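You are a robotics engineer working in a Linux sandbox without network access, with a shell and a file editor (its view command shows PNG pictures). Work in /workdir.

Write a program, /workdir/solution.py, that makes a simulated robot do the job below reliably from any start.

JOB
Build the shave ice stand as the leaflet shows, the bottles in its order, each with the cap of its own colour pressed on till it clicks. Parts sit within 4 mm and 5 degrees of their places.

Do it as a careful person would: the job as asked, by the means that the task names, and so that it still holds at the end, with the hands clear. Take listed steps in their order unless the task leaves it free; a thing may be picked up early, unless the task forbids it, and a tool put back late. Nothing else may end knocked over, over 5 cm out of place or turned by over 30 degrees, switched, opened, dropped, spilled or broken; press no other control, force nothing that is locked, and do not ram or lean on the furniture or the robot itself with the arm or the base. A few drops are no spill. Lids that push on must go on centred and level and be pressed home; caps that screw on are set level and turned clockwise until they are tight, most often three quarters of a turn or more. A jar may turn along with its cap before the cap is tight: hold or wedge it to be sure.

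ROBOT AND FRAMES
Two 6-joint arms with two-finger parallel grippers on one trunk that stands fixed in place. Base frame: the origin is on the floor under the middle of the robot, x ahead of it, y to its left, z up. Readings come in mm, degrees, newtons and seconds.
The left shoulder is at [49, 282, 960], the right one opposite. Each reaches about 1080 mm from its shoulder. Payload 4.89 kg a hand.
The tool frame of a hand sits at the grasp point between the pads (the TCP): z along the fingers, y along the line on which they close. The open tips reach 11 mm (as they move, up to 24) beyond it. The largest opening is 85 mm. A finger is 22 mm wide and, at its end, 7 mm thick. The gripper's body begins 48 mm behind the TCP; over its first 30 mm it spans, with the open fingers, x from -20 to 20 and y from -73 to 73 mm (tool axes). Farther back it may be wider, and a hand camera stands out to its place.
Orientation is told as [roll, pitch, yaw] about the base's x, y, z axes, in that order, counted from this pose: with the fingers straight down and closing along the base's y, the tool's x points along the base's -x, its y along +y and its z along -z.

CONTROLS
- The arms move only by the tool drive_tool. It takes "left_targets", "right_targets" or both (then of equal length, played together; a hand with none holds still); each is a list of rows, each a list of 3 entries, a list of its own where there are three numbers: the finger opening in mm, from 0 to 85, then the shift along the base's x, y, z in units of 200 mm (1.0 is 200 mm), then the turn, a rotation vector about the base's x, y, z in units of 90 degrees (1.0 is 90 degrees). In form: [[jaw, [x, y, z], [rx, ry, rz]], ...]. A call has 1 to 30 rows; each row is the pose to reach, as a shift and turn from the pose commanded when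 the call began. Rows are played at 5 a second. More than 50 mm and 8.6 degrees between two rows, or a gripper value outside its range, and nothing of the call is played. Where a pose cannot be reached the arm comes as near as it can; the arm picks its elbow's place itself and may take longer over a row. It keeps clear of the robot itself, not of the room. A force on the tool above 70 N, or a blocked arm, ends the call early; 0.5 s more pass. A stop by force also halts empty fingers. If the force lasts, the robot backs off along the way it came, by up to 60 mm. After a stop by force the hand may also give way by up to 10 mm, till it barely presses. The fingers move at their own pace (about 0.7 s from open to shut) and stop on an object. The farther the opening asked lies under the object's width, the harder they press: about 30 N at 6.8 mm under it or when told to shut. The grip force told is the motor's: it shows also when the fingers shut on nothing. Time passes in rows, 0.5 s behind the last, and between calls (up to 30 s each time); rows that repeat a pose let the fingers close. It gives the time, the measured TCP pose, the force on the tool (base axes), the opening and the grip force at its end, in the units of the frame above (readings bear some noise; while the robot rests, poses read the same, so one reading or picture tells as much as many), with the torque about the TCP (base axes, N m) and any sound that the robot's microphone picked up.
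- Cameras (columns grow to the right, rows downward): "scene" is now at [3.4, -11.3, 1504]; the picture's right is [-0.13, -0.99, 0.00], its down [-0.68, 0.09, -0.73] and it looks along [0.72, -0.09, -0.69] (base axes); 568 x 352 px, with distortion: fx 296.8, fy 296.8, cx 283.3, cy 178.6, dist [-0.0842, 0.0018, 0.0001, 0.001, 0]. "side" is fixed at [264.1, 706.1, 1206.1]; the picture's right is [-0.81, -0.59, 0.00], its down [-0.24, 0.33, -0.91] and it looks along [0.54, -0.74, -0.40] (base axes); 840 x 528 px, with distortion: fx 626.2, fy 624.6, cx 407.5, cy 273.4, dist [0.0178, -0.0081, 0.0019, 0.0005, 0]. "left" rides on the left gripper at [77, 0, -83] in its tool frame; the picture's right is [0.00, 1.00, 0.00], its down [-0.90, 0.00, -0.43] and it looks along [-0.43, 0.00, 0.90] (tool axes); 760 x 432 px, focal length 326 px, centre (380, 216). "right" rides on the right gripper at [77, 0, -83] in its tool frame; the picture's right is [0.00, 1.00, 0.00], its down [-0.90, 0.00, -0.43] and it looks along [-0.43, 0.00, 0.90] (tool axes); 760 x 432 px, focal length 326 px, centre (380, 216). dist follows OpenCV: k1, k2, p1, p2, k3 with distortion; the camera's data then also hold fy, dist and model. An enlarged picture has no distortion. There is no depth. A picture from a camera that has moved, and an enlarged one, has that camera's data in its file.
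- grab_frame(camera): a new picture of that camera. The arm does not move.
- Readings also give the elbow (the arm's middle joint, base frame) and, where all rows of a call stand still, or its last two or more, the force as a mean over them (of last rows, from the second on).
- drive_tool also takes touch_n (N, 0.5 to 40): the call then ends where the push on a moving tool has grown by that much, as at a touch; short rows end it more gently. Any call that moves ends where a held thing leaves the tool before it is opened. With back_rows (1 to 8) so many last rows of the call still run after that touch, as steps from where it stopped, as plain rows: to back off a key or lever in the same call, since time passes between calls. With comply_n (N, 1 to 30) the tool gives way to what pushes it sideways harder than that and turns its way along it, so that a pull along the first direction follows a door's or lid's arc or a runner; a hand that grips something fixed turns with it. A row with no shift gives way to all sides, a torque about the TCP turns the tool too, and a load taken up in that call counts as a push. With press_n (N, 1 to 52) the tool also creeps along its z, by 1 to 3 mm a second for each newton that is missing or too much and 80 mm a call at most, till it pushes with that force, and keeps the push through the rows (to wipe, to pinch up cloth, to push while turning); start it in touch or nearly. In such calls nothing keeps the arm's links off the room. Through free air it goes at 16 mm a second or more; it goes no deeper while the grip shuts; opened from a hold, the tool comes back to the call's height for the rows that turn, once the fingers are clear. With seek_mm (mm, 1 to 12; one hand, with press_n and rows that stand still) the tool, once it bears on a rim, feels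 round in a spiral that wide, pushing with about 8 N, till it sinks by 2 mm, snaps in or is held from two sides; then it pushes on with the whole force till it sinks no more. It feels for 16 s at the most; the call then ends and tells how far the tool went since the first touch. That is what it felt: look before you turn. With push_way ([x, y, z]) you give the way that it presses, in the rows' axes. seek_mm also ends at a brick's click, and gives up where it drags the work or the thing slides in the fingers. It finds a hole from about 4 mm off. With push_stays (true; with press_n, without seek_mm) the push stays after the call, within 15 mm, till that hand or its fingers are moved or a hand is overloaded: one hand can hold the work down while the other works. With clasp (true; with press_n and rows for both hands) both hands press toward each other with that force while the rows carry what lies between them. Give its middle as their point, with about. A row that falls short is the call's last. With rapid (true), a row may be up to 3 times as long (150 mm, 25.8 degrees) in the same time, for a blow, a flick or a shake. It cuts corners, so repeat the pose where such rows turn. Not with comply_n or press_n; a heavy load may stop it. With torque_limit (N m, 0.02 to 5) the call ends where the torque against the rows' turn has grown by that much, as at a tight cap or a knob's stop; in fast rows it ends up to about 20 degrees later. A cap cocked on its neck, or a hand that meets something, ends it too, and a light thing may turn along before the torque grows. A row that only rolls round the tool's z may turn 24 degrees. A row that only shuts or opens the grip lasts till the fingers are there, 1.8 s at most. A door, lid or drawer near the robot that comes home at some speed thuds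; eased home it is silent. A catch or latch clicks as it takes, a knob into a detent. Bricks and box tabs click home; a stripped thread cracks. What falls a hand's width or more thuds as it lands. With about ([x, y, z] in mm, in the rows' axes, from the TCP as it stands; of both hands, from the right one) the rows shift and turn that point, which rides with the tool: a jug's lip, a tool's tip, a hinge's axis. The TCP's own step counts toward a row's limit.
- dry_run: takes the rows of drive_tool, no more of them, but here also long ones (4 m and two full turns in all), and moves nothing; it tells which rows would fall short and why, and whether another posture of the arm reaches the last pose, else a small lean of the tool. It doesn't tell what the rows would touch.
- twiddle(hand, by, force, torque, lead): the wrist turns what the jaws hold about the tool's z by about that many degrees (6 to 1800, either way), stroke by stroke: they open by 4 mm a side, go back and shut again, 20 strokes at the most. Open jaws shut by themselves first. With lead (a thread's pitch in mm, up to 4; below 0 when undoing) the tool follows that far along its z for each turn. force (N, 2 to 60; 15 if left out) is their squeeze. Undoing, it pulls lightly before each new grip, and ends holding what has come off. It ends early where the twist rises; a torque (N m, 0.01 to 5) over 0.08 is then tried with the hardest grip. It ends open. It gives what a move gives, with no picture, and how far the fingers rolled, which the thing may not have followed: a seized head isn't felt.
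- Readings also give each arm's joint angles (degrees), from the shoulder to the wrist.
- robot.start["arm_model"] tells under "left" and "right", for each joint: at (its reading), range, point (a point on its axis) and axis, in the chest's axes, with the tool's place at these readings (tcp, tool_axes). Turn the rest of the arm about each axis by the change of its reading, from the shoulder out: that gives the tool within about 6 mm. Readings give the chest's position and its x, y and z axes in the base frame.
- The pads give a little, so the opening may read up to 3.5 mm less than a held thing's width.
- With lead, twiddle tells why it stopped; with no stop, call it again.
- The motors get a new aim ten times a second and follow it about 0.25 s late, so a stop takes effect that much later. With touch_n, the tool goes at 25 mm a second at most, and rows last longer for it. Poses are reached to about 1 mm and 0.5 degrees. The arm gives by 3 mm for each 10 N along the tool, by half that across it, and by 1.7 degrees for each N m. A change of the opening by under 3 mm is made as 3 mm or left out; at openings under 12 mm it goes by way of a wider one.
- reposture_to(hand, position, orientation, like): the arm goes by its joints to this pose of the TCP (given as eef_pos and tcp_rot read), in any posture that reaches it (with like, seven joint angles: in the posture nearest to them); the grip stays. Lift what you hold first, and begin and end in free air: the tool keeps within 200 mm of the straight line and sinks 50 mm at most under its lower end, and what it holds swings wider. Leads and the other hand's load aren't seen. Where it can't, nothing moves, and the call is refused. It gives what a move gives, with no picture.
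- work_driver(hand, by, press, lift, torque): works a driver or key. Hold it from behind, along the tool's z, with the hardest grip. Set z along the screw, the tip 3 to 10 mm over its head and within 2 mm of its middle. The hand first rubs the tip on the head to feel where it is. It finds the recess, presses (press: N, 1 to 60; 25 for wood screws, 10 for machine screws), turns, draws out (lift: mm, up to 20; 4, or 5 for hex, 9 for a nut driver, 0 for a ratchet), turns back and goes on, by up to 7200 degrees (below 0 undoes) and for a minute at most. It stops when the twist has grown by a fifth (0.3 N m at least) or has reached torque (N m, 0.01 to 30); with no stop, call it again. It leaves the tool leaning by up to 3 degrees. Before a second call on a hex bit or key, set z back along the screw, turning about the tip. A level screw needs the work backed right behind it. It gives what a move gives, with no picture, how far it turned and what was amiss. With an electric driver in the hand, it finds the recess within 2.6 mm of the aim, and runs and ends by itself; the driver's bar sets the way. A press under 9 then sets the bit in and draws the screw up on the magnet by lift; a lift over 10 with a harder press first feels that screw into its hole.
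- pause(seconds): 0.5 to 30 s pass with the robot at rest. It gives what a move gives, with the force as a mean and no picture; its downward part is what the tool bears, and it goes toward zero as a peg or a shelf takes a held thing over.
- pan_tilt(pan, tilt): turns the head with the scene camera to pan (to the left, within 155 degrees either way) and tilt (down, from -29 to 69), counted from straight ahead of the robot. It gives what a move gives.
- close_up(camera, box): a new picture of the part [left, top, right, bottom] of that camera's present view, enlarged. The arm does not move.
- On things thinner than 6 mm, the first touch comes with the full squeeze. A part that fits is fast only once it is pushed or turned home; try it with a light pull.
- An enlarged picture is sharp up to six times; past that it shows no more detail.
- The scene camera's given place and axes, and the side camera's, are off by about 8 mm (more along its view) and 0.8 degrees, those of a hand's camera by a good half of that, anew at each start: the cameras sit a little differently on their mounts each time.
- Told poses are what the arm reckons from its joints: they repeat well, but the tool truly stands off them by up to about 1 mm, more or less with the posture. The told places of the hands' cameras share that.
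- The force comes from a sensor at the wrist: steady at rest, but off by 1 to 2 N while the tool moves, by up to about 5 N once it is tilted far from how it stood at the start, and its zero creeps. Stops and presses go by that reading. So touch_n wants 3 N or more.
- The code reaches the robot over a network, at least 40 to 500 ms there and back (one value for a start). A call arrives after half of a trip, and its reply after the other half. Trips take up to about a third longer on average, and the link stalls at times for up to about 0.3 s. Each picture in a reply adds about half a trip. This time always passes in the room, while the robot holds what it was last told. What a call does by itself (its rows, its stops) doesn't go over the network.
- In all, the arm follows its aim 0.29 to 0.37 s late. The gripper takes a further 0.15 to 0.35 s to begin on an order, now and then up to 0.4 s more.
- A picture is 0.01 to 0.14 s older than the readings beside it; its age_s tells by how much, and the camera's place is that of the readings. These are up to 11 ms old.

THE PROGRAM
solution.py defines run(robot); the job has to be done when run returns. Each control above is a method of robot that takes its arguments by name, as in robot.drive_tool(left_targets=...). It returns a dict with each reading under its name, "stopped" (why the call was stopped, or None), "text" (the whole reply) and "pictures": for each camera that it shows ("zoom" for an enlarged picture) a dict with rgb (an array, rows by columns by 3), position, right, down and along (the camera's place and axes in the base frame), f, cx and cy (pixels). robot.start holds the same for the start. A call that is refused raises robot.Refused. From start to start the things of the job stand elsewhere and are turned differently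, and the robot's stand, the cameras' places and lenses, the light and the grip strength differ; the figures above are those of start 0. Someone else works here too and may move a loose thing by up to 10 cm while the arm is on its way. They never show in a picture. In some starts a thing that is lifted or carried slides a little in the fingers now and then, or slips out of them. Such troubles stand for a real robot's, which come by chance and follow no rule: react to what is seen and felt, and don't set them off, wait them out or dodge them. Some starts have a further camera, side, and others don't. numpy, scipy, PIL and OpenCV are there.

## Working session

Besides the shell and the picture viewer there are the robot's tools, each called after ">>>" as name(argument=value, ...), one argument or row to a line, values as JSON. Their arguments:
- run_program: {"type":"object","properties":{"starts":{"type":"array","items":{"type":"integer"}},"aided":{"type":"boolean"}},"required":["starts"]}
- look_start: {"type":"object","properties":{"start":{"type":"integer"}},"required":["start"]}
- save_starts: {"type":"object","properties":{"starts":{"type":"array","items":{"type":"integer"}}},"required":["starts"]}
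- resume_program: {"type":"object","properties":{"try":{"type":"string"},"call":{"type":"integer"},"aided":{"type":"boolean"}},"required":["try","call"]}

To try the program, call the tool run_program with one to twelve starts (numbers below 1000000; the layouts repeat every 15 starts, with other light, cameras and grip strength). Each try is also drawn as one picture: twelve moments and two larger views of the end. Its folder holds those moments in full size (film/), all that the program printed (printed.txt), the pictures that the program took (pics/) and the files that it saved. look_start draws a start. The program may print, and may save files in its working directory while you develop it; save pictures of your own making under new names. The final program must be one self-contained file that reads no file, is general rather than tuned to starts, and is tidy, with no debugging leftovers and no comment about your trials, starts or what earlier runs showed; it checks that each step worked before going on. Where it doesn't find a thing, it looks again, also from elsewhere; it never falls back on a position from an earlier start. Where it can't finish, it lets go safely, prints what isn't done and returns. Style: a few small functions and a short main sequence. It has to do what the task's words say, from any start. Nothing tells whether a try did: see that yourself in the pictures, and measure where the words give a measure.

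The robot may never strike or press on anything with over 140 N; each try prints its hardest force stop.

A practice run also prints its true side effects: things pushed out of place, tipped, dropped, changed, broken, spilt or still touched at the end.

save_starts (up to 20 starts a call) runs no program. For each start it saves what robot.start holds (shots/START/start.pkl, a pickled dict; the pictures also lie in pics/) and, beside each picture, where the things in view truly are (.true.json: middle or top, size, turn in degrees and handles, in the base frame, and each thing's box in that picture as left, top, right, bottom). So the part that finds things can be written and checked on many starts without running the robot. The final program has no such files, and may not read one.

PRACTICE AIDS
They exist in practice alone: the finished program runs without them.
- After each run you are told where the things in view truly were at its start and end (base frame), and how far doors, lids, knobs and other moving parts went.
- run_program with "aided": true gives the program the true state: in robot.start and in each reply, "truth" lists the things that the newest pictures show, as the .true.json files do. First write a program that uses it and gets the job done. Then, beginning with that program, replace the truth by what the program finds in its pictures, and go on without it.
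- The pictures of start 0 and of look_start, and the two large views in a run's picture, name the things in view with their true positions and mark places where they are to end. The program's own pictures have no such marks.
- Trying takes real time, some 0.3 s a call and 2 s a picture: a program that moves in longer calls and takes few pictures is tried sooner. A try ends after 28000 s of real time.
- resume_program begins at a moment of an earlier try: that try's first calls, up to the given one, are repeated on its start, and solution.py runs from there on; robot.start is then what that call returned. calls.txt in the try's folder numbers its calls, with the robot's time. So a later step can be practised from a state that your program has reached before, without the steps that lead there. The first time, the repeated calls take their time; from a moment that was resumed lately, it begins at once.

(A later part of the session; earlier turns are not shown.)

View /workdir/v/a.png

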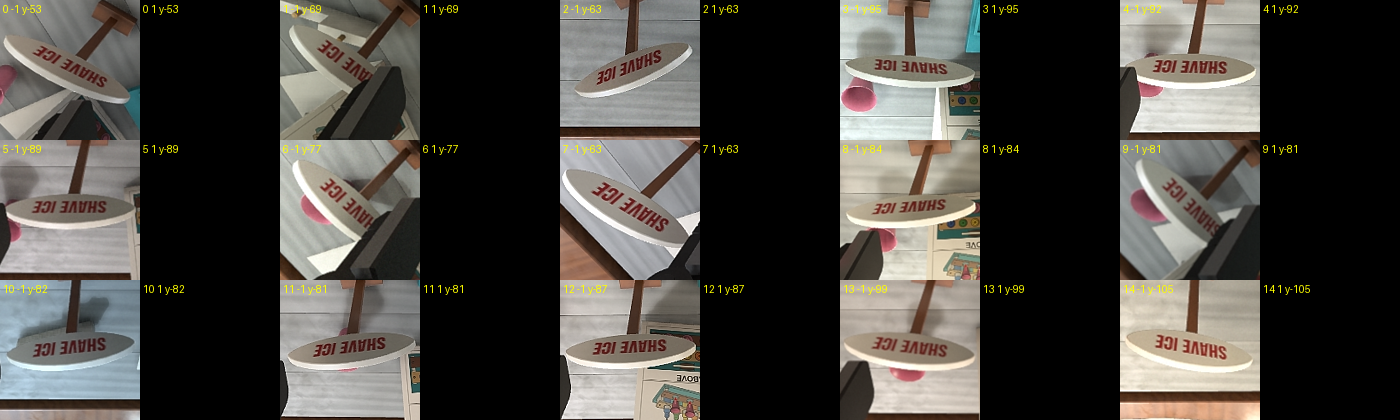

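```bash
cd /workdir && ls && cat build.sh && wc -l src/* && cat src/a_geometry.py src/b_parts.py
```

```text
S.pkl
S2.pkl
S3.pkl
__pycache__
brief.sh
build.sh
dims.py
ed.py
exp1.py
exp2.py
geo0.py
kin.py
lib.py
m2.py
m3.py
metro.py
mont.py
pics
runs
see.py
shots
showlog.py
solution.py
src
src_v1
start0
t1.py
t10.py
t11.py
t2.py
t3.py
t4.py
t5.py
t6.py
t7.py
t8.py
t9.py
truth.py
v
#!/bin/bash
cd /workdir
if [ "$1" = final ]; then cat src/[a-x]_*.py | grep -v '#DEV' > solution.py; else cat src/[a-y]_*.py > solution.py; fi
python -m py_compile solution.py && wc -l solution.py
  206 src/a_geometry.py
  105 src/b_parts.py
  108 src/c_arm.py
  365 src/d_vision.py
  253 src/e_plan.py
   81 src/f_robot.py
  191 src/g_world.py
  259 src/h_job.py
   66 src/y_dev.py
 1634 total
"""Builds the shave ice stand: end blocks, rails, bottles, caps, cups and sign, in the leaflet's order.

Each part has a small 3D model. Pictures give its pose (colour first, then its edges), a planner
picks an arm and a grip that suit both the place where it lies and its seat, and every move is
checked by eye or by touch. Lengths are in mm, angles in degrees, poses are 4 x 4 matrices.
"""
import itertools
import re
from contextlib import suppress
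from dataclasses import dataclass, field
from functools import lru_cache

import cv2
import numpy as np
from numpy.lib.stride_tricks import sliding_window_view
from numpy.linalg import inv, norm
from scipy.linalg import block_diag
from scipy.optimize import linear_sum_assignment
from scipy.sparse.csgraph import dijkstra
from scipy.spatial.transform import Rotation

X, Y, Z = np.eye(3)
TABLE = 740.0
SIDE = {"left": 1, "right": -1}


class Setback(Exception):
    """A step did not work; the part is looked for and tried again."""


# ---------------------------------------------------------------- poses

def shift(offset):
    offset = np.asarray(offset, float)
    poses = np.tile(np.eye(4), offset.shape[:-1] + (1, 1))
    poses[..., :3, 3] = offset
    return poses


def turn(axis, angle=1.0):
    vector = np.multiply.outer(angle, np.asarray(axis, float))
    poses = shift(np.zeros_like(vector))
    poses[..., :3, :3] = Rotation.from_rotvec(vector, degrees=True).as_matrix()
    return poses


def frame(x, y, z, origin):
    return np.vstack([np.column_stack([x, y, z, origin]), [0, 0, 0, 1]])


def twist(six):
    return shift(six[:3]) @ turn(six[3:])


def moved(pose, points):
    return points @ np.swapaxes(pose[..., :3, :3], -1, -2) + (pose[:3, 3] if pose.ndim == 2 else pose[..., None, :3, 3])


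def unit(vector):
    return vector / np.maximum(norm(vector, axis=-1, keepdims=True), 1e-9)


def difference(start, end):
    """The shift and the rotation vector, in base axes, that lead from one pose to another."""
    rotation = Rotation.from_matrix(end[:3, :3] @ start[:3, :3].T)
    return end[:3, 3] - start[:3, 3], rotation.as_rotvec(degrees=True)


def stepped(pose, offset, rotation):
    return shift(pose[:3, 3] + offset) @ turn(rotation) @ shift(-pose[:3, 3]) @ pose


def angle_between(a, b):
    return np.degrees(np.arccos(np.clip(np.sum(unit(a) * unit(b), axis=-1), -1, 1)))


# ---------------------------------------------------------------- solids

def oval(rx, ry, at=(0, 0), power=1.0, count=32):
    a = np.arange(count) * 2 * np.pi / count
    return np.c_[rx * np.cos(a), ry * np.sign(np.sin(a)) * np.abs(np.sin(a)) ** power] + at


def oblong(width, depth, at=(0, 0)):
    return np.array([[-width, -depth], [width, -depth], [width, depth], [-width, depth]]) / 2 + at


def level(ring, z):
    return np.c_[ring, np.full(len(ring), z)]


def sides(ring):
    return np.stack([ring, np.roll(ring, -1, axis=0)], axis=1)


class Outline:
    """Signed distance to a flat figure with holes, from a table."""
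    STEP = 0.25

    def __init__(self, rings):
        corners = np.vstack(rings)
        self.low, self.high = corners.min(0) - 5, corners.max(0) + 5
        inside = np.zeros(((self.high - self.low) / self.STEP + 2).astype(int)[::-1], np.uint8)
        cv2.fillPoly(inside, [np.int32((ring - self.low) / self.STEP * 16) for ring in rings], 1, shift=4)
        outer, inner = (cv2.distanceTransform(mask, cv2.DIST_L2, 5) for mask in (1 - inside, inside))
        self.table = (outer - inner + inside) * self.STEP

    def distance(self, points):
        near = np.clip(points, self.low, self.high)
        cell = ((near - self.low) / self.STEP + 0.5).astype(int)
        return self.table[cell[..., 1], cell[..., 0]] + norm(points - near, axis=-1)


class Prism:
    """A flat figure (outer ring first, then holes) drawn out along the last of the given axes."""

    def __init__(self, rings, low, high, axes=(0, 1, 2)):
        self.rings = [np.array(ring, float) for ring in rings]
        self.low, self.high, self.axes = low, high, list(axes)
        self.outline = Outline(self.rings)
        self.hulls = [np.vstack([level(self.rings[0], low), level(self.rings[0], high)])[:, np.argsort(axes)]]

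    def distance(self, points):
        points = points[..., self.axes]
        across = self.outline.distance(points[..., :2])
        along = np.maximum(self.low - points[..., 2], points[..., 2] - self.high)
        return np.hypot(np.maximum(across, 0), np.maximum(along, 0)) + np.minimum(np.maximum(across, along), 0)

    def edges(self, eye):
        found = []
        for ring in self.rings:
            bottom, top = level(ring, self.low), level(ring, self.high)
            found += [sides(bottom), sides(top)] + [np.stack([bottom, top], axis=1)] * (len(ring) < 8)
        return np.vstack(found)[..., np.argsort(self.axes)]


class Lathe:
    """A round solid about an upright axis; its profile is a list of (radius, height)."""

    def __init__(self, profile, at=(0, 0)):
        self.profile, self.at = np.array(profile, float), np.array(at, float)
        self.outline = Outline([np.vstack([self.profile, self.profile[::-1] * [-1, 1]])])
        self.walls = [(a, b) for a, b in zip(self.profile, self.profile[1:]) if b[1] > a[1]]
        self.hulls = [np.vstack([level(oval(r, r, at, count=16), z) for r, z in wall]) for wall in self.walls]

    def distance(self, points):
        return self.outline.distance(np.stack([norm(points[..., :2] - self.at, axis=-1), points[..., 2]], -1))

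    def edges(self, eye):
        """The circles of the profile and the lines where the walls turn away from the eye."""
        found = [sides(level(oval(r, r, self.at, count=48), z)) for r, z in self.profile if r > 0]
        dx, dy = eye[:2] - self.at
        for (r0, z0), (r1, z1) in self.walls:
            cosine = (r0 + (r1 - r0) * (eye[2] - z0) / (z1 - z0)) / np.hypot(dx, dy)
            for sign in (-1, 1) if abs(cosine) < 1 else ():
                a = np.arctan2(dy, dx) + sign * np.arccos(cosine)
                found.append([[[*(self.at + r * np.array([np.cos(a), np.sin(a)])), z] for r, z in ((r0, z0), (r1, z1))]])
        return np.vstack(found)


class Shape:
    """Solids that make up one body."""

    def __init__(self, solids):
        self.solids = solids
        self.corners = np.vstack([hull for solid in solids for hull in solid.hulls])
        self.low, self.high = self.corners.min(0), self.corners.max(0)
        self.middle, self.radius = (self.low + self.high) / 2, norm(self.high - self.low) / 2

    def distance(self, points):
        return np.min([solid.distance(points) for solid in self.solids], axis=0)

    def surface(self, spacing):
        grid = np.stack(np.meshgrid(*[np.arange(a - 0.3 * spacing, b + spacing, spacing)
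                                      for a, b in zip(self.low, self.high)]), -1).reshape(-1, 3)
        grid = grid[abs(self.distance(grid)) < spacing / 2]
        for _ in range(3):
            slope = [self.distance(grid + axis / 2) - self.distance(grid - axis / 2) for axis in (X, Y, Z)]
            grid = grid - unit(np.transpose(slope)) * self.distance(grid)[:, None]
        return np.random.default_rng(0).permutation(grid[abs(self.distance(grid)) < 0.4])

    def edges(self, eye, spacing):
        return spread(np.vstack([solid.edges(eye) for solid in self.solids]), spacing)

    def hides(self, points, eye):
        """Which of the points this body hides from the eye; all in the body's own frame."""
        rays = unit(eye - points) + 1e-9
        walls = np.sort([(self.low - points) / rays, (self.high - points) / rays], axis=0)
        along, end = np.maximum(walls[0].max(1), 1.0), np.minimum(walls[1].min(1), norm(eye - points, axis=1))
        hidden, live = np.zeros(len(points), bool), np.flatnonzero(along < end)
        while len(live):
            gap = self.distance(points[live] + rays[live] * along[live, None])
            hidden[live] = gap < -0.3
            along[live] += np.maximum(gap, 0.7 + along[live] / 40)
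            live = live[~hidden[live] & (along[live] < end[live])]
        return hidden


def spread(edges, spacing):
    """Evenly spaced points on a set of edges, with the edges' directions there."""
    lengths = norm(edges[:, 1] - edges[:, 0], axis=1)
    ends = np.cumsum(lengths)
    stops = np.arange(spacing / 2, ends[-1], spacing)
    index = np.searchsorted(ends, stops)
    ways = unit(edges[index, 1] - edges[index, 0])
    return edges[index, 1] - ways * (ends[index] - stops)[:, None], ways


# ---------------------------------------------------------------- the parts
# A part's origin is the middle of its underside; x runs to the right and y to the back of the stand.

PLATE_TOP, LOW_STEP, HIGH_STEP, RAIL_THICKNESS, NECK_TOP, CAP_DEPTH = 16.5, 19.7, 44.7, 10.0, 110.3, 11.3
SOCKET_X, SOCKET_Y, PEG_Y, SIGN_Y, BOTTLE_PITCH, CUP_PITCH = 160.0, -15.0, 37.1, 74.2, 57.0, 90.0


class Kind(Shape):
    """A sort of part. Its first few solids bear its colour; it repeats so many times about its upright axis.

    It usually lies in one of its rests, and after a fall also in one of its falls.
    """

    def __init__(self, name, solids, painted=None, spins=1, rests=(np.eye(4),), falls=()):
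        super().__init__(solids)
        self.name, self.spins, self.paint = name, spins, Shape(solids[:painted])
        self.rests, self.falls = ([self.resting(pose) for pose in poses] for poses in (rests, falls))
        self.skin = self.paint.surface(min(self.paint.radius / 10, 9))[:400]
        self.cloud = np.vstack([self.surface(max(self.radius / 14, 7)), self.corners[::2]])

    def resting(self, pose):
        return shift(-Z * moved(pose, self.corners)[:, 2].min()) @ pose

    def coloured(self, pose):
        """Points that show the colour. White tells from the grey table only on faces that look up."""
        return self.skin[self.distance(self.skin + 2 * pose[2, :3]) > 1.5] if self is BLOCK else self.skin[:200]


def socket(outer, inner, at, top):
    return Prism([oblong(*outer, at), oblong(*inner, at)], PLATE_TOP, top)


def peg(y, z):
    return Lathe([(0, z), (4, z), (4, z + 12), (2.2, z + 14), (0, z + 14)], (0, y))


def rail(name, holes, pitch, radius):
    rings = [oval(radius, radius, ((k - holes // 2) * pitch, 0), count=48) for k in range(holes)]
    rings += [oval(4.5, 4.5, (x, 0)) for x in (-SOCKET_X, SOCKET_X)]
    return Kind(name, [Prism([oblong(348, 54)] + rings, 0, RAIL_THICKNESS)], spins=2)


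BASE = Kind("base", [Prism([oblong(360, 189.5)], 3.6, 15.8), socket((69, 35.2), (61.4, 27.4), (0, SIGN_Y), 24.2)]
            + [socket((28.4, 146.5), (19.4, 137.4), (x, SOCKET_Y), 22.5) for x in (-SOCKET_X, SOCKET_X)])
BLOCK = Kind("end block", [Prism([[(-68, 0), (68, 0), (68, HIGH_STEP), (2, HIGH_STEP), (2, LOW_STEP), (-68, LOW_STEP)]],
                                 -9, 9, (1, 2, 0)), peg(PEG_Y, HIGH_STEP), peg(-PEG_Y, LOW_STEP)],
             painted=1, falls=turn(Y, [-90, 90]))
BOTTLE_RAIL = rail("five-hole rail", 5, BOTTLE_PITCH, 20.2)
CUP_RAIL = rail("three-hole rail", 3, CUP_PITCH, 21.7)
BOTTLE = Kind("bottle", [Lathe([(0, 0), (18.8, 0), (19, 80.8), (9.5, 97.6), (9.5, NECK_TOP), (7, NECK_TOP), (7, 80), (0, 80)])],
              spins=24, falls=turn(X, [90]))
CAP = Kind("cap", [Lathe([(0, CAP_DEPTH), (9.9, CAP_DEPTH), (9.9, 0), (12.9, 0), (12.8, 16.9), (5.6, 16.9), (2.1, 40), (0, 40)])],
           spins=24, rests=turn(X, [114, 0]))
CUP = Kind("cup", [Lathe([(0, 0), (14.9, 0), (22.8, 41), (28.8, 58.7), (27.9, 58.7), (20.5, 41), (13.6, 2), (0, 2)])],
           spins=24, falls=turn(X, [77, 180]))
SIGN = Kind("sign", [Prism([oblong(60, 25.6)], 0, 19.3), Prism([oblong(11.8, 7.3)], 19.3, 144),
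                     Prism([oval(65, 21, (0, 165), 1.24, 48)], -3.7, 3.7, (0, 2, 1))],
            painted=2, falls=turn(X, [-93, 93]))
LETTERING = np.array([(x, -4.2, z) for x in range(-34, 35, 4) for z in (160, 165, 170)], float)
LEAFLET_DOTS = np.array([[134.5 + 19.3 * k, -1, 51] for k in range(-2, 3)])
LEAFLET = Kind("leaflet", [Prism(rings, -0.5, 1, (0, 2, 1)) for rings in (
    [oblong(121.5, 64, (134.3, 44))], [oblong(117, 18.5, (134.3, 51))] + [oval(6.5, 6.5, dot[::2]) for dot in LEAFLET_DOTS],
    [oval(9.5, 9.5, (134.5 + 30.4 * k, 26.5)) for k in (-1, 0, 1)], [oblong(134, 262, (0, 138))], [oblong(401, 89, (0, 137.5))])]
    + [Prism([oblong(420, 300, (0, 150))], 0, 4, (0, 2, 1)), Prism([[(0, 0), (3, -5), (150, 80), (147, 85)]], -210, 210, (1, 2, 0))],
    painted=1, rests=turn(X, [-30]))
FLAVOURS = ["red", "orange", "yellow", "green", "blue"]


@dataclass(eq=False)
class Part:
    """One thing on the table. Its seat is given in the frame of its host, the part that takes it."""
    kind: Shape
    colour: str = ""
    pose: np.ndarray = None
    host: "Part" = None
    seat: np.ndarray = None
    done: bool = False

    def __str__(self):
        return f"{self.colour} {self.kind.name}"

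    @property
    def middle(self):
        return moved(self.pose, self.kind.middle)

    @property
    def pivot(self):
        return shift(self.middle)

    @property
    def carriers(self):
        """The part itself and all that it sits in."""
        return [self] + (self.host.carriers if self.done else [])

    def at(self, pose):
        return Part(self.kind, self.colour, pose)

    def distance(self, points):
        return self.kind.distance(moved(inv(self.pose), points))

    def hides(self, points, eye):
        back = inv(self.pose)
        return self.kind.hides(moved(back, points), moved(back, eye))
```

```bash
cd /workdir && cat src/c_arm.py src/d_vision.py
```

```text
# ---------------------------------------------------------------- the arms as models

UPPER_ARM, FOREARM, WRIST_SIDE, WRIST_STEP, TOOL_LENGTH = 425.0, 392.0, 134.0, 100.0, 242.0
JOINT_LOW = np.array([-110, -80, 9, -40, 25, -172])
JOINT_HIGH = np.array([110, 108, 150, 250, 155, 172])
FINGERS_DOWN = np.diag([-1.0, 1.0, -1.0, 1.0])
CAMERA_ON_TOOL = frame(Y, [-0.9028, 0, -0.43], [-0.43, 0, 0.9028], [76.5, 0, -84])


def shoulder(hand):
    return np.array([60.0, 420.0 * SIDE[hand], 960.0])


def arm_plane(heading):
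    ahead = np.cos(heading) * X + np.sin(heading) * Y
    return ahead, np.cross(Z, ahead)


def forward(hand, joints):
    """Tool poses for joint angles, and the corner points of the links from the shoulder to the wrist."""
    side, q = SIDE[hand], np.moveaxis(np.radians(joints), -1, 0)[..., None]
    ahead, across = arm_plane(-side * q[0])
    lean = lambda a: ahead * np.sin(a) + Z * np.cos(a)
    pitch, swing, roll = q[1] + q[2] - q[3], side * (q[4] - np.pi / 2), -side * q[5]
    step = lean(pitch + np.pi / 2)
    z = across * np.sin(swing) - lean(pitch) * np.cos(swing)
    x = -step * np.cos(roll) - np.cross(z, step) * np.sin(roll)
    elbow = shoulder(hand) + UPPER_ARM * lean(q[1])
    wrist = elbow + FOREARM * lean(q[1] + q[2])
    inward = -side * across
    centre = wrist + WRIST_SIDE * inward + WRIST_STEP * step
    poses = shift(centre + TOOL_LENGTH * z)
    poses[..., :3, :3] = np.stack([x, np.cross(z, x), z], -1)
    links = [shoulder(hand) + 138 * inward, elbow + 138 * inward, elbow, wrist, wrist - 12 * inward,
             wrist + WRIST_SIDE * inward, centre - (WRIST_STEP + 15) * step, centre, centre - 15 * z, centre + 90 * z]
    return poses, np.stack(links, -2)


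def inverse(hand, poses, slack=0):
    """Joint angles for tool poses, elbow up; NaN where the pose is out of the working range."""
    side, x, z = SIDE[hand], poses[..., :3, 0], poses[..., :3, 2]
    dot = lambda a, b: np.sum(a * b, axis=-1)
    centre = poses[..., :3, 3] - TOOL_LENGTH * z - shoulder(hand)
    with np.errstate(invalid="ignore"):
        heading = np.arctan2(centre[..., 1], centre[..., 0]) + np.arcsin(side * WRIST_SIDE / norm(centre[..., :2], axis=-1))
        ahead, across = arm_plane(heading[..., None])
        pitch = np.arctan2(-dot(z, ahead), -z[..., 2])
        out, up = dot(centre, ahead) - WRIST_STEP * np.cos(pitch), centre[..., 2] + WRIST_STEP * np.sin(pitch)
        bend = np.arccos((out ** 2 + up ** 2 - UPPER_ARM ** 2 - FOREARM ** 2) / (2 * UPPER_ARM * FOREARM))
        lift = np.arctan2(out, up) - np.arctan2(FOREARM * np.sin(bend), UPPER_ARM + FOREARM * np.cos(bend))
        back = Z * np.sin(pitch[..., None]) - ahead * np.cos(pitch[..., None])
        roll = np.arctan2(dot(x, np.cross(z, back)), dot(x, back))
        joints = np.degrees(np.stack([-side * heading, lift, bend, lift + bend - pitch,
                                      np.pi / 2 + side * np.arcsin(dot(z, across)), -side * roll], -1))
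    return np.where(((joints >= JOINT_LOW - slack) & (joints <= JOINT_HIGH + slack)).all(-1, keepdims=True), joints, np.nan)


def fingertips(jaw):
    """How far the finger ends reach beyond the TCP at this opening."""
    return 0.95 * np.sqrt(57.15 ** 2 - (jaw / 2 - 5) ** 2) - 30


def chain(start, end, radius, count):
    return np.c_[np.linspace(start, end, count), np.full(count, radius)]


@lru_cache(maxsize=None)
def hand_balls(jaw):
    """Balls (x, y, z, radius) in the tool frame that fill the gripper and its camera."""
    pad, tip = jaw / 2, fingertips(jaw)
    swing = 0.6 - np.arcsin((pad - 5) / 57.15)
    knuckle = (30.6 + 31.7 * np.cos(swing), -83 + 31.7 * np.sin(swing))
    quarter = np.vstack([
        chain((10.5, pad + 0.5, tip - 0.5), (10.5, pad + 6.5, tip - 0.5), 0.5, 2),
        chain((7.5, pad + 3.5, tip - 3.5), (7.5, pad + 3.5, tip - 35), 3.5, 7),
        chain((2.5, pad + 3.5, tip - 3.5), (2.5, pad + 3.5, tip - 10), 3.5, 2),
        chain((5, pad + 9.5, tip - 9), (5, pad + 9.5, tip - 34), 4.5, 5),
        chain((7, pad + 8, tip - 45), (7, pad + 25, tip - 51), 8.5, 3),
        chain((12.5, pad + 8, tip - 45), (12.5, 13, -77), 8, 6),
        chain((10, pad + 25, tip - 51), (10, *knuckle), 9.5, 4),
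        chain((10, 24, -106), (26, 12, -106), 15, 2)])
    body = [chain((0, -12, -68), (0, 12, -68), 20, 3), chain((0, -26, -88), (0, 26, -88), 22, 3),
            chain((0, 0, -130), (0, 0, -150), 42, 2), chain((82, 0, -95), (82, 0, -95), 25, 1),
            chain((45, 0, -122), (65, 0, -110), 12, 2), chain((-44, 0, -92), (-44, 0, -114), 22, 2)]
    return np.vstack([quarter * [sx, sy, 1, 1] for sx in (-1, 1) for sy in (-1, 1)] + body)


LINKS = [(0, 1, 64, 7), (1, 2, 70, 3), (2, 3, 52, 12), (4, 5, 50, 5), (6, 7, 50, 4), (8, 9, 49, 4)]


def robot_balls(hand, joints, jaw, load=np.zeros((0, 4))):
    """Centres (poses x balls x 3) and radii of the balls that fill an arm, its hand and its load."""
    poses, links = forward(hand, joints)
    carried = np.vstack([hand_balls(round(jaw)), load])
    centres = [np.linspace(links[..., a, :], links[..., b, :], count, axis=-2) for a, b, _, count in LINKS]
    radii = [np.full(count, radius) for _, _, radius, count in LINKS]
    return np.concatenate(centres + [moved(poses, carried[:, :3])], -2), np.concatenate(radii + [carried[:, 3]])


@lru_cache(maxsize=None)
def finger_shape(jaw):
    """The fingers and their links as the hand's camera sees them, in the tool frame."""
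    pad, tip = jaw / 2, fingertips(jaw) + 1
    finger = np.array([(pad, tip), (pad + 8, tip), (pad + 15, tip - 6), (pad + 15, tip - 40), (pad, tip - 40)])
    link = np.array([(pad, tip - 36), (pad + 16, tip - 34), (pad + 36, tip - 44), (pad + 36, -70), (2, -70)])
    return Shape([Prism([ring * (side, 1)], -half, half, (1, 2, 0)) for ring, half in ((finger, 12), (link, 21)) for side in (-1, 1)])


# ---------------------------------------------------------------- pictures

COLOURS = {  # hue, half the range of hues, least and most saturation
    "red": (0, 11, 0.4, 1.1), "orange": (26, 11, 0.58, 1.1), "yellow": (49, 10, 0.54, 1.1), "green": (108, 28, 0.28, 1.1),
    "blue": (219, 14, 0.33, 1.1), "teal": (187, 15, 0.22, 1.1), "pink": (337, 14, 0.2, 0.7), "brown": (18, 10, 0.2, 0.7),
    "tan": (37, 9, 0.22, 0.62), "white": (0, 360, -1, 0.26), "printed": (0, 360, 0.28, 1.1)}
CONTRASTS = np.float32([[0.33, 0.6, 0.3], [0.33, -0.6, 0.3], [0.33, 0, -0.6]])
WORK_AREA = np.array([[520, -800], [1220, 620]])
SURE = 0.55


def doubt(shifts, turns, pose=np.eye(4)):
    """The stiffness with which a pose is held that may be off by so much along and about the given axes."""
    axes = block_diag(pose[:3, :3], pose[:3, :3])
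    return axes @ np.diag(np.r_[shifts, turns] ** -2.0) @ axes.T


ON_A_SURFACE = doubt((20, 20, 0.02), (0.01, 0.01, 20))
ANYHOW = doubt((10, 10, 10), (12, 12, 12))
ON_A_MOUNT = doubt((5, 5, 7), (0.6, 0.6, 0.6))


def ramp(value, width):
    return np.clip(value / width + 0.5, 0, 1)


def in_work_area(points):
    return ((points[..., :2] > WORK_AREA[0]) & (points[..., :2] < WORK_AREA[1])).all(-1)


@dataclass(eq=False)
class Camera:
    """What is learnt about a hand's camera: how it truly sits on its mount, and its white balance."""
    pose: np.ndarray = field(default_factory=lambda: np.eye(4))
    gains: np.ndarray = None
    pivot = property(lambda self: self.pose)
    carriers = property(lambda self: [self])


class Picture:
    def __init__(self, data, camera, tool, jaw):
        self.told = frame(data["right"], data["down"], data["along"], data["position"])
        self.camera, self.fingers = camera, Part(finger_shape(round(jaw)), pose=tool)
        self.rgb, self.f = np.float32(data["rgb"]), data["f"]
        self.centre, self.size = np.array([data["cx"], data["cy"]]) - 0.5, np.array(self.rgb.shape[1::-1])
        if camera.gains is None:
            camera.gains = self.balance()
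        self.hsv = cv2.cvtColor(cv2.GaussianBlur(self.rgb, (0, 0), 0.8) * camera.gains, cv2.COLOR_RGB2HSV)
        self.blurred, self.tints = {}, {}
        self.number = data.get("number")  #DEV

    @property
    def pose(self):
        return self.told @ self.camera.pose

    @property
    def eye(self):
        return self.pose[:3, 3]

    def balance(self):
        """Colour gains that make the table neutral."""
        pixels = np.argwhere(np.ones(self.size // 8)) * 8
        colours = self.rgb[pixels[:, 1], pixels[:, 0]][in_work_area(self.spot(pixels, TABLE))]
        grey = np.median(unit(colours[colours.max(1) > 50]), axis=0)
        return grey.mean() / grey

    def project(self, points):
        local = moved(inv(self.pose), points)
        return local[..., :2] / np.maximum(local[..., 2:], 1) * self.f + self.centre

    def spot(self, pixels, height):
        """The points at this height that the pixels show."""
        rays = level((pixels - self.centre) / self.f, 1) @ self.pose[:3, :3].T
        return self.eye + rays * (height - self.eye[2]) / np.minimum(rays[:, 2:], -1e-6)

    def grain(self, point):
        """Millimetres to a pixel at this point."""
        return np.maximum((point - self.eye) @ self.pose[:3, 2], 1) / self.f

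    def across(self, points, ways):
        """Unit normals, in the picture, of edges through the points."""
        return unit(self.project(points + ways) - self.project(points))[..., ::-1] * [1, -1]

    def shows(self, points, scenery):
        pixels = self.project(points)
        seen = ((pixels > 2) & (pixels < self.size - 3)).all(1)
        for part in [self.fingers] + scenery:
            if seen.any():
                seen[seen] = ~part.hides(points[seen], self.eye)
        return seen

    def sample(self, image, points):
        """The values of a map at the points; 0 outside the picture."""
        pixels = np.int32(self.project(points).clip(-1, self.size) + 1.5)
        return np.pad(image, 1)[pixels[:, 1], pixels[:, 0]]

    def tint(self, colour):
        """How well each pixel fits a colour, from 0 to 1."""
        if colour not in self.tints:
            (hue, hues, least, most), (h, s, v) = COLOURS[colour], cv2.split(self.hsv)
            fits = ramp(hues - abs((h - hue + 180) % 360 - 180), 6) * ramp(s - least, 0.12) * ramp(most - s, 0.12)
            if colour == "white":
                around = cv2.resize(cv2.medianBlur(np.uint8(v[::8, ::8].clip(0, 255)), 17), self.size)
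                fits *= ramp(v / (around + 1.0) - 1.22, 0.16)
            self.tints[colour] = fits * ramp(v - 22, 12)
        return self.tints[colour]

    def contrast(self, blur):
        if blur not in self.blurred:
            self.blurred[blur] = cv2.GaussianBlur(self.rgb @ CONTRASTS, (0, 0), 0.7 * blur)
        return self.blurred[blur]

    def crossings(self, pixels, normals, step):
        """Where edges cross the normals through the pixels: offsets in pixels, and strengths."""
        offsets, beside = np.arange(-12, 13) * step, np.arange(-2, 3) * step
        grid = (pixels[:, None, None] + normals[:, None, None] * offsets[:, None, None]
                + (normals[:, ::-1] * [1, -1])[:, None, None] * beside[:, None])
        profile = cv2.remap(self.contrast(step), np.float32(grid).reshape(len(pixels), -1, 2), None, cv2.INTER_LINEAR,
                            borderMode=cv2.BORDER_REPLICATE).reshape(len(pixels), 25, 5, 3).mean(2)
        slope = norm(profile[:, 2:] - profile[:, :-2], axis=2)
        before, here, after = slope[:, :-2], slope[:, 1:-1], slope[:, 2:]
        peak = (here > before) & (here >= after)
        where = offsets[2:-2] + peak * step * (before - after) / np.where(peak, 2 * (before - 2 * here + after), 1)
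        return where, peak * here ** 2 / (here ** 2 + 36) * np.sqrt(here / 30)

    def outline(self, part, scenery):
        """Points on the edges of a part that this picture should show, with their normals."""
        spacing = max(3 * self.grain(part.middle), part.kind.radius / 60)
        points, ways = part.kind.edges(moved(inv(part.pose), self.eye), min(spacing, part.kind.radius / 4))
        points, ways = moved(part.pose, points), ways @ part.pose[:3, :3].T
        seen = self.shows(points, [part] + [other for other in scenery if other is not part])
        return points[seen], self.across(points[seen], ways[seen])


# ---------------------------------------------------------------- fitting models to pictures

def edge_terms(picture, points, normals, reach):
    """For model edge points: the way in which a move shows, and the picture's edges near them (mm)."""
    pixels, grain = picture.project(points), picture.grain(points)
    step = int(np.clip(np.ceil(reach / np.median(grain) / 10), 1, 4))
    where, strength = picture.crossings(pixels, normals, step)
    ways = np.c_[normals, -np.sum(normals * (pixels - picture.centre), 1) / picture.f] @ picture.pose[:3, :3].T
    return ways, where * grain[:, None], strength, np.maximum(reach / 2.5, 0.8 * grain)


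def levers(points, ways, pivot):
    """How far the points go along their ways for each mm and degree of a twist about the pivot."""
    return np.c_[ways @ pivot[:3, :3], np.radians(np.cross(points - pivot[:3, 3], ways)) @ pivot[:3, :3]]


def fit(doubts, pictures, scenery, reaches):
    """Moves parts, and cameras on their mounts, till the models' edges lie on those in the pictures.

    The doubts tell by how much each may be off; the reaches how far to look for an edge, round after round.
    """
    slots = {thing: slice(6 * k, 6 * k + 6) for k, thing in enumerate(doubts)}
    stiffness, total = block_diag(*doubts.values()), np.zeros(6 * len(doubts))
    for reach in reaches:
        terms = []
        for part, picture in itertools.product([thing for thing in doubts if isinstance(thing, Part)], pictures):
            points, normals = picture.outline(part, scenery)
            if len(points) > 5:
                ways, *found = edge_terms(picture, points, normals, reach)
                slopes = np.zeros((len(points), len(total)))
                for carrier in set(part.carriers) & set(slots):
                    slopes[:, slots[carrier]] = levers(points, ways, carrier.pivot)
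                if picture.camera in slots:
                    slopes[:, slots[picture.camera]] = -levers(points, ways, picture.pose)
                terms.append([slopes, *found])
        if not terms:
            return
        slopes, offsets, strengths, widths = (np.concatenate(column) for column in zip(*terms))
        change = np.zeros(len(total))
        for narrowing in np.linspace(1, 0.6, 12):
            pull = strengths * np.exp(-0.5 * ((offsets - (slopes @ change)[:, None]) / (narrowing * widths[:, None])) ** 2)
            weights = 0.2 / (pull.sum(1) + 0.15) / (narrowing * widths) ** 2
            change = np.linalg.solve((slopes.T * weights * pull.sum(1)) @ slopes + stiffness,
                                     slopes.T @ (weights * np.sum(pull * offsets, 1)) - stiffness @ total)
        total += change
        moves = {thing: thing.pivot @ twist(change[slot]) @ inv(thing.pivot) for thing, slot in slots.items()}
        for thing in slots:
            for carrier in thing.carriers:
                thing.pose = moves.get(carrier, np.eye(4)) @ thing.pose


def tints_at(points, colour, pictures, scenery):
    """How well the points have the colour, wherever a picture shows them."""
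    return np.concatenate([picture.sample(picture.tint(colour), points[picture.shows(points, scenery)]) for picture in pictures])


def skin_tints(part, pictures, scenery):
    skin = moved(part.pose, part.kind.coloured(part.pose)[:120])
    return tints_at(skin, part.colour, pictures, [part] + [other for other in scenery if other is not part])


def colour_share(part, pictures, scenery):
    tints = skin_tints(part, pictures, scenery)
    return tints.sum() / (len(tints) + 3)


def edge_share(part, pictures, scenery):
    """The share of a part's edges that the pictures bear out."""
    marks = []
    for picture in pictures:
        points, normals = picture.outline(part, scenery)
        if len(points) > 5:
            _, offsets, strengths, widths = edge_terms(picture, points, normals, 1.5)
            marks += list(np.max(np.minimum(3 * strengths, 1) * (abs(offsets) < 1.5 * widths[:, None]), axis=1))
    return np.sum(marks) / (len(marks) + 5)


def belief(part, pictures, scenery):
    """From 0 to 1: how well the pictures bear out that the part is where it is thought to be."""
    return edge_share(part, pictures, scenery) * min(colour_share(part, pictures, scenery) / 0.55, 1)


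# ---------------------------------------------------------------- searching pictures for a part

def evenly(points, count):
    return points[np.linspace(0, len(points) - 1, count).astype(int)]


@lru_cache(maxsize=None)
def stencils(kind, rest, elevation):
    """A kind turned all round on one of its rests, as an eye over the x axis sees it: poses, edges, skin."""
    pose = np.reshape(rest, (4, 4))
    repeats = kind.spins if abs(pose[2, 2]) > 0.99 else 1
    middle = moved(pose, kind.skin.mean(0))
    poses = turn(Z, np.arange(0, 360 / repeats, 360 if repeats > 2 else 5)) @ shift(-middle) @ pose
    eye, found = moved(turn(Y, -elevation), 420 * X), []
    for pose in poses:
        local = moved(inv(pose), eye)
        (points, ways), skin = kind.edges(local, kind.paint.radius / 12), kind.coloured(pose)
        seen = (norm(points - kind.paint.middle, axis=1) < 1.2 * kind.paint.radius) & ~kind.hides(points, local)
        skin = skin[~kind.hides(skin, local)]
        if len(skin) > 15 and seen.any():
            found.append((pose, moved(pose, evenly(points[seen], 90)), evenly(ways[seen], 90) @ pose[:3, :3].T,
                          moved(pose, evenly(skin, 40))))
    return [np.array(column) for column in zip(*found)]


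def evidence(picture, tint, pixel, scale, half):
    """A scaled cut-out about a pixel: eight maps of edges by direction, and one of the colour."""
    warp = np.c_[scale * np.eye(2), pixel - scale * half]
    cut = lambda image, border: cv2.warpAffine(image, warp, (2 * half + 1,) * 2, flags=cv2.WARP_INVERSE_MAP | cv2.INTER_LINEAR,
                                               borderMode=border)
    down, right = np.gradient(cut(picture.contrast(max(round(scale), 1)), cv2.BORDER_REPLICATE), axis=(0, 1))
    power = np.array([np.sum((right * np.cos(a) + down * np.sin(a)) ** 2, -1) for a in np.arange(8) * np.pi / 8])
    edges = (power / (power.max(0) + 1e-6)) ** 4 * power / (power + 70)
    return np.float32([*edges, cut(tint, cv2.BORDER_CONSTANT)])


def best_match(kind, rest, picture, tint, seed):
    """The score and pose of the stencil that fits best about a seed point."""
    ray, scale, half, play = picture.eye - seed, max(kind.paint.radius / picture.grain(seed) / 28, 0.7), 70, 16
    poses, points, ways, skin = stencils(kind, tuple(rest.flat), round(90 - angle_between(ray, Z), -1))
    place, pixel = shift(seed) @ turn(Z, np.degrees(np.arctan2(ray[1], ray[0]))), picture.project(seed)
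    normals = picture.across(moved(place, points), ways @ place[:3, :3].T)
    layers = np.c_[np.int32(np.round(np.arctan2(normals[..., 1], normals[..., 0]) * 8 / np.pi)) % 8, np.full(skin.shape[:2], 8)]
    cells = (picture.project(moved(place, np.concatenate([points, skin], 1))) - pixel) / scale + half - play
    cells = np.int32(np.clip(cells + 0.5, 0, 2 * (half - play)))
    windows = sliding_window_view(evidence(picture, tint, pixel, scale, half), (2 * play + 1,) * 2, (1, 2))
    samples = windows[layers, cells[..., 1], cells[..., 0]]
    scores = samples[:, :90].mean(1) * np.sqrt(samples[:, 90:].mean(1))
    k, row, column = np.unravel_index(scores.argmax(), scores.shape)
    spot = picture.spot(pixel + scale * (np.array([[column, row]]) - play), seed[2])[0]
    return scores.max(), shift(spot - seed) @ place @ poses[k]


def unexplained(part, picture, scenery):
    """The map of a part's colour, without what known things account for."""
    tint = picture.tint(part.colour).copy()
    for other in scenery:
        if other.colour == part.colour or LEAFLET in (part.kind, other.kind) or part.kind is BLOCK and other.kind is not BASE:
            for hull in (hull for solid in other.kind.solids for hull in solid.hulls):
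                pixels = picture.project(moved(other.pose, hull)).clip(-5000, 5000)
                cv2.fillConvexPoly(tint, cv2.convexHull(np.int32(pixels + 0.5)), 0)
    return tint


def blobs(tint):
    mask = cv2.morphologyEx(np.uint8(tint > 0.5), cv2.MORPH_OPEN, np.ones((3, 3)))
    _, _, stats, middles = cv2.connectedComponentsWithStats(cv2.morphologyEx(mask, cv2.MORPH_CLOSE, np.ones((5, 5))))
    return middles[1:], stats[1:, cv2.CC_STAT_AREA]


def ranked(part, matches, pictures, scenery):
    """The poses of the best stencil matches, in the order in which all the pictures favour them."""
    matches = sorted(matches, key=lambda match: -match[0])[:25]
    return [pose for _, pose in sorted(matches, key=lambda match: -match[0] * colour_share(part.at(match[1]), pictures, scenery))]


def guesses_on_table(part, pictures, scenery, rests):
    matches = []
    for picture in pictures:
        tint = unexplained(part, picture, scenery)
        middles, areas = blobs(tint)
        for rest in rests:
            seeds = picture.spot(middles, TABLE + moved(rest, part.kind.skin.mean(0))[2])
            sizes = np.sqrt(areas) * picture.grain(seeds) / part.kind.paint.radius
            likely = np.flatnonzero(in_work_area(seeds) & (sizes > 0.15) & (sizes < 3))
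            matches += [best_match(part.kind, rest, picture, tint, seeds[k]) for k in likely[np.argsort(-sizes[likely])][:10]]
    return ranked(part, matches, pictures, scenery)


def guesses_anywhere(part, pictures, scenery):
    """Poses at any height and slant, about the place where the sights of the part's colour cross."""
    grid = np.mgrid[WORK_AREA[0, 0]:WORK_AREA[1, 0]:7, WORK_AREA[0, 1]:WORK_AREA[1, 1]:7, TABLE + 5:TABLE + 140:7].reshape(3, -1).T
    tints = [unexplained(part, picture, scenery) for picture in pictures]
    votes = np.array([picture.sample(cv2.GaussianBlur(tint, (0, 0), 3), grid) for picture, tint in zip(pictures, tints)])
    total = votes.sum(0)
    crowd = (total >= 0.75 * total.max()) & (norm(grid - grid[total.argmax()], axis=1) < 1.5 * part.kind.radius)
    slants = turn(X, np.arange(0, 181, 20)) if part.kind.spins > 2 else part.kind.rests + part.kind.falls
    matches = [best_match(part.kind, slant, pictures[k], tints[k], grid[crowd].mean(0))
               for k in np.argsort(-votes[:, crowd].sum(1))[:3] if votes[k, crowd].mean() > 0.2 for slant in slants]
    return ranked(part, matches, pictures, scenery)


def alike(kind, a, b, within):
    """Whether two poses put a body in nearly the same space."""
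    return abs(kind.distance(moved(inv(a) @ b, kind.cloud[:60]))).max() < within


def mirror_images(kind, pose):
    """Poses that are easily mistaken for this one: the base or a block turned end for end."""
    pivots = [shift(moved(pose, kind.middle + y * Y)) for y in {BASE: [0], BLOCK: [0, 35]}.get(kind, [])]
    return [pivot @ turn(Z, 180) @ inv(pivot) @ pose for pivot in pivots]


def lettering_in_front(sign, pictures, scenery):
    """The sign's pose, or that pose turned about, whichever has the red lettering on its front."""
    poses = [sign.pose, sign.pose @ turn(Z, 180)]
    return max(poses, key=lambda pose: np.sum(tints_at(moved(pose, LETTERING), "red", pictures, [sign] + scenery) - 0.1))


def best_fit(part, guesses, pictures, scenery, freedom):
    """The belief in the best pose that comes of the guesses, and that pose."""
    best, tried = (0.0, None), []
    for guess in guesses:
        if len(tried) >= (2 if best[0] > SURE else 5):
            break
        if any(alike(part.kind, guess, other, part.kind.radius / 10) for other in tried):
            continue
        tried.append(guess)
        for probe in map(part.at, [guess] + mirror_images(part.kind, guess)):
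            fit({probe: freedom}, pictures, scenery, np.geomspace(3 + part.kind.radius / 16, 1.5, 4))
            cloud = moved(probe.pose, part.kind.cloud)
            if all(other.distance(cloud).min() > -4.5 for other in scenery):
                pose = lettering_in_front(probe, pictures, scenery) if part.kind is SIGN else probe.pose
                best = max(best, (belief(probe, pictures, scenery), pose), key=lambda match: match[0])
    return best


def find(part, pictures, scenery, thorough=False):
    """Searches for a part as it usually rests and, if thorough, also fallen over or off the table top."""
    on_table = lambda rests: best_fit(part, guesses_on_table(part, pictures, scenery, rests), pictures, scenery, ON_A_SURFACE)
    found = [on_table(part.kind.rests)]
    if thorough and found[0][0] < 0.75 and part.kind.falls:
        found.append(on_table(part.kind.falls))
    if thorough and max(sure for sure, _ in found) < 0.7 and part.kind not in (BASE, LEAFLET):
        sure, pose = best_fit(part, guesses_anywhere(part, pictures, scenery), pictures, scenery, ANYHOW)
        found.append((sure - 0.05, pose))
    return max(found, key=lambda match: match[0])
```

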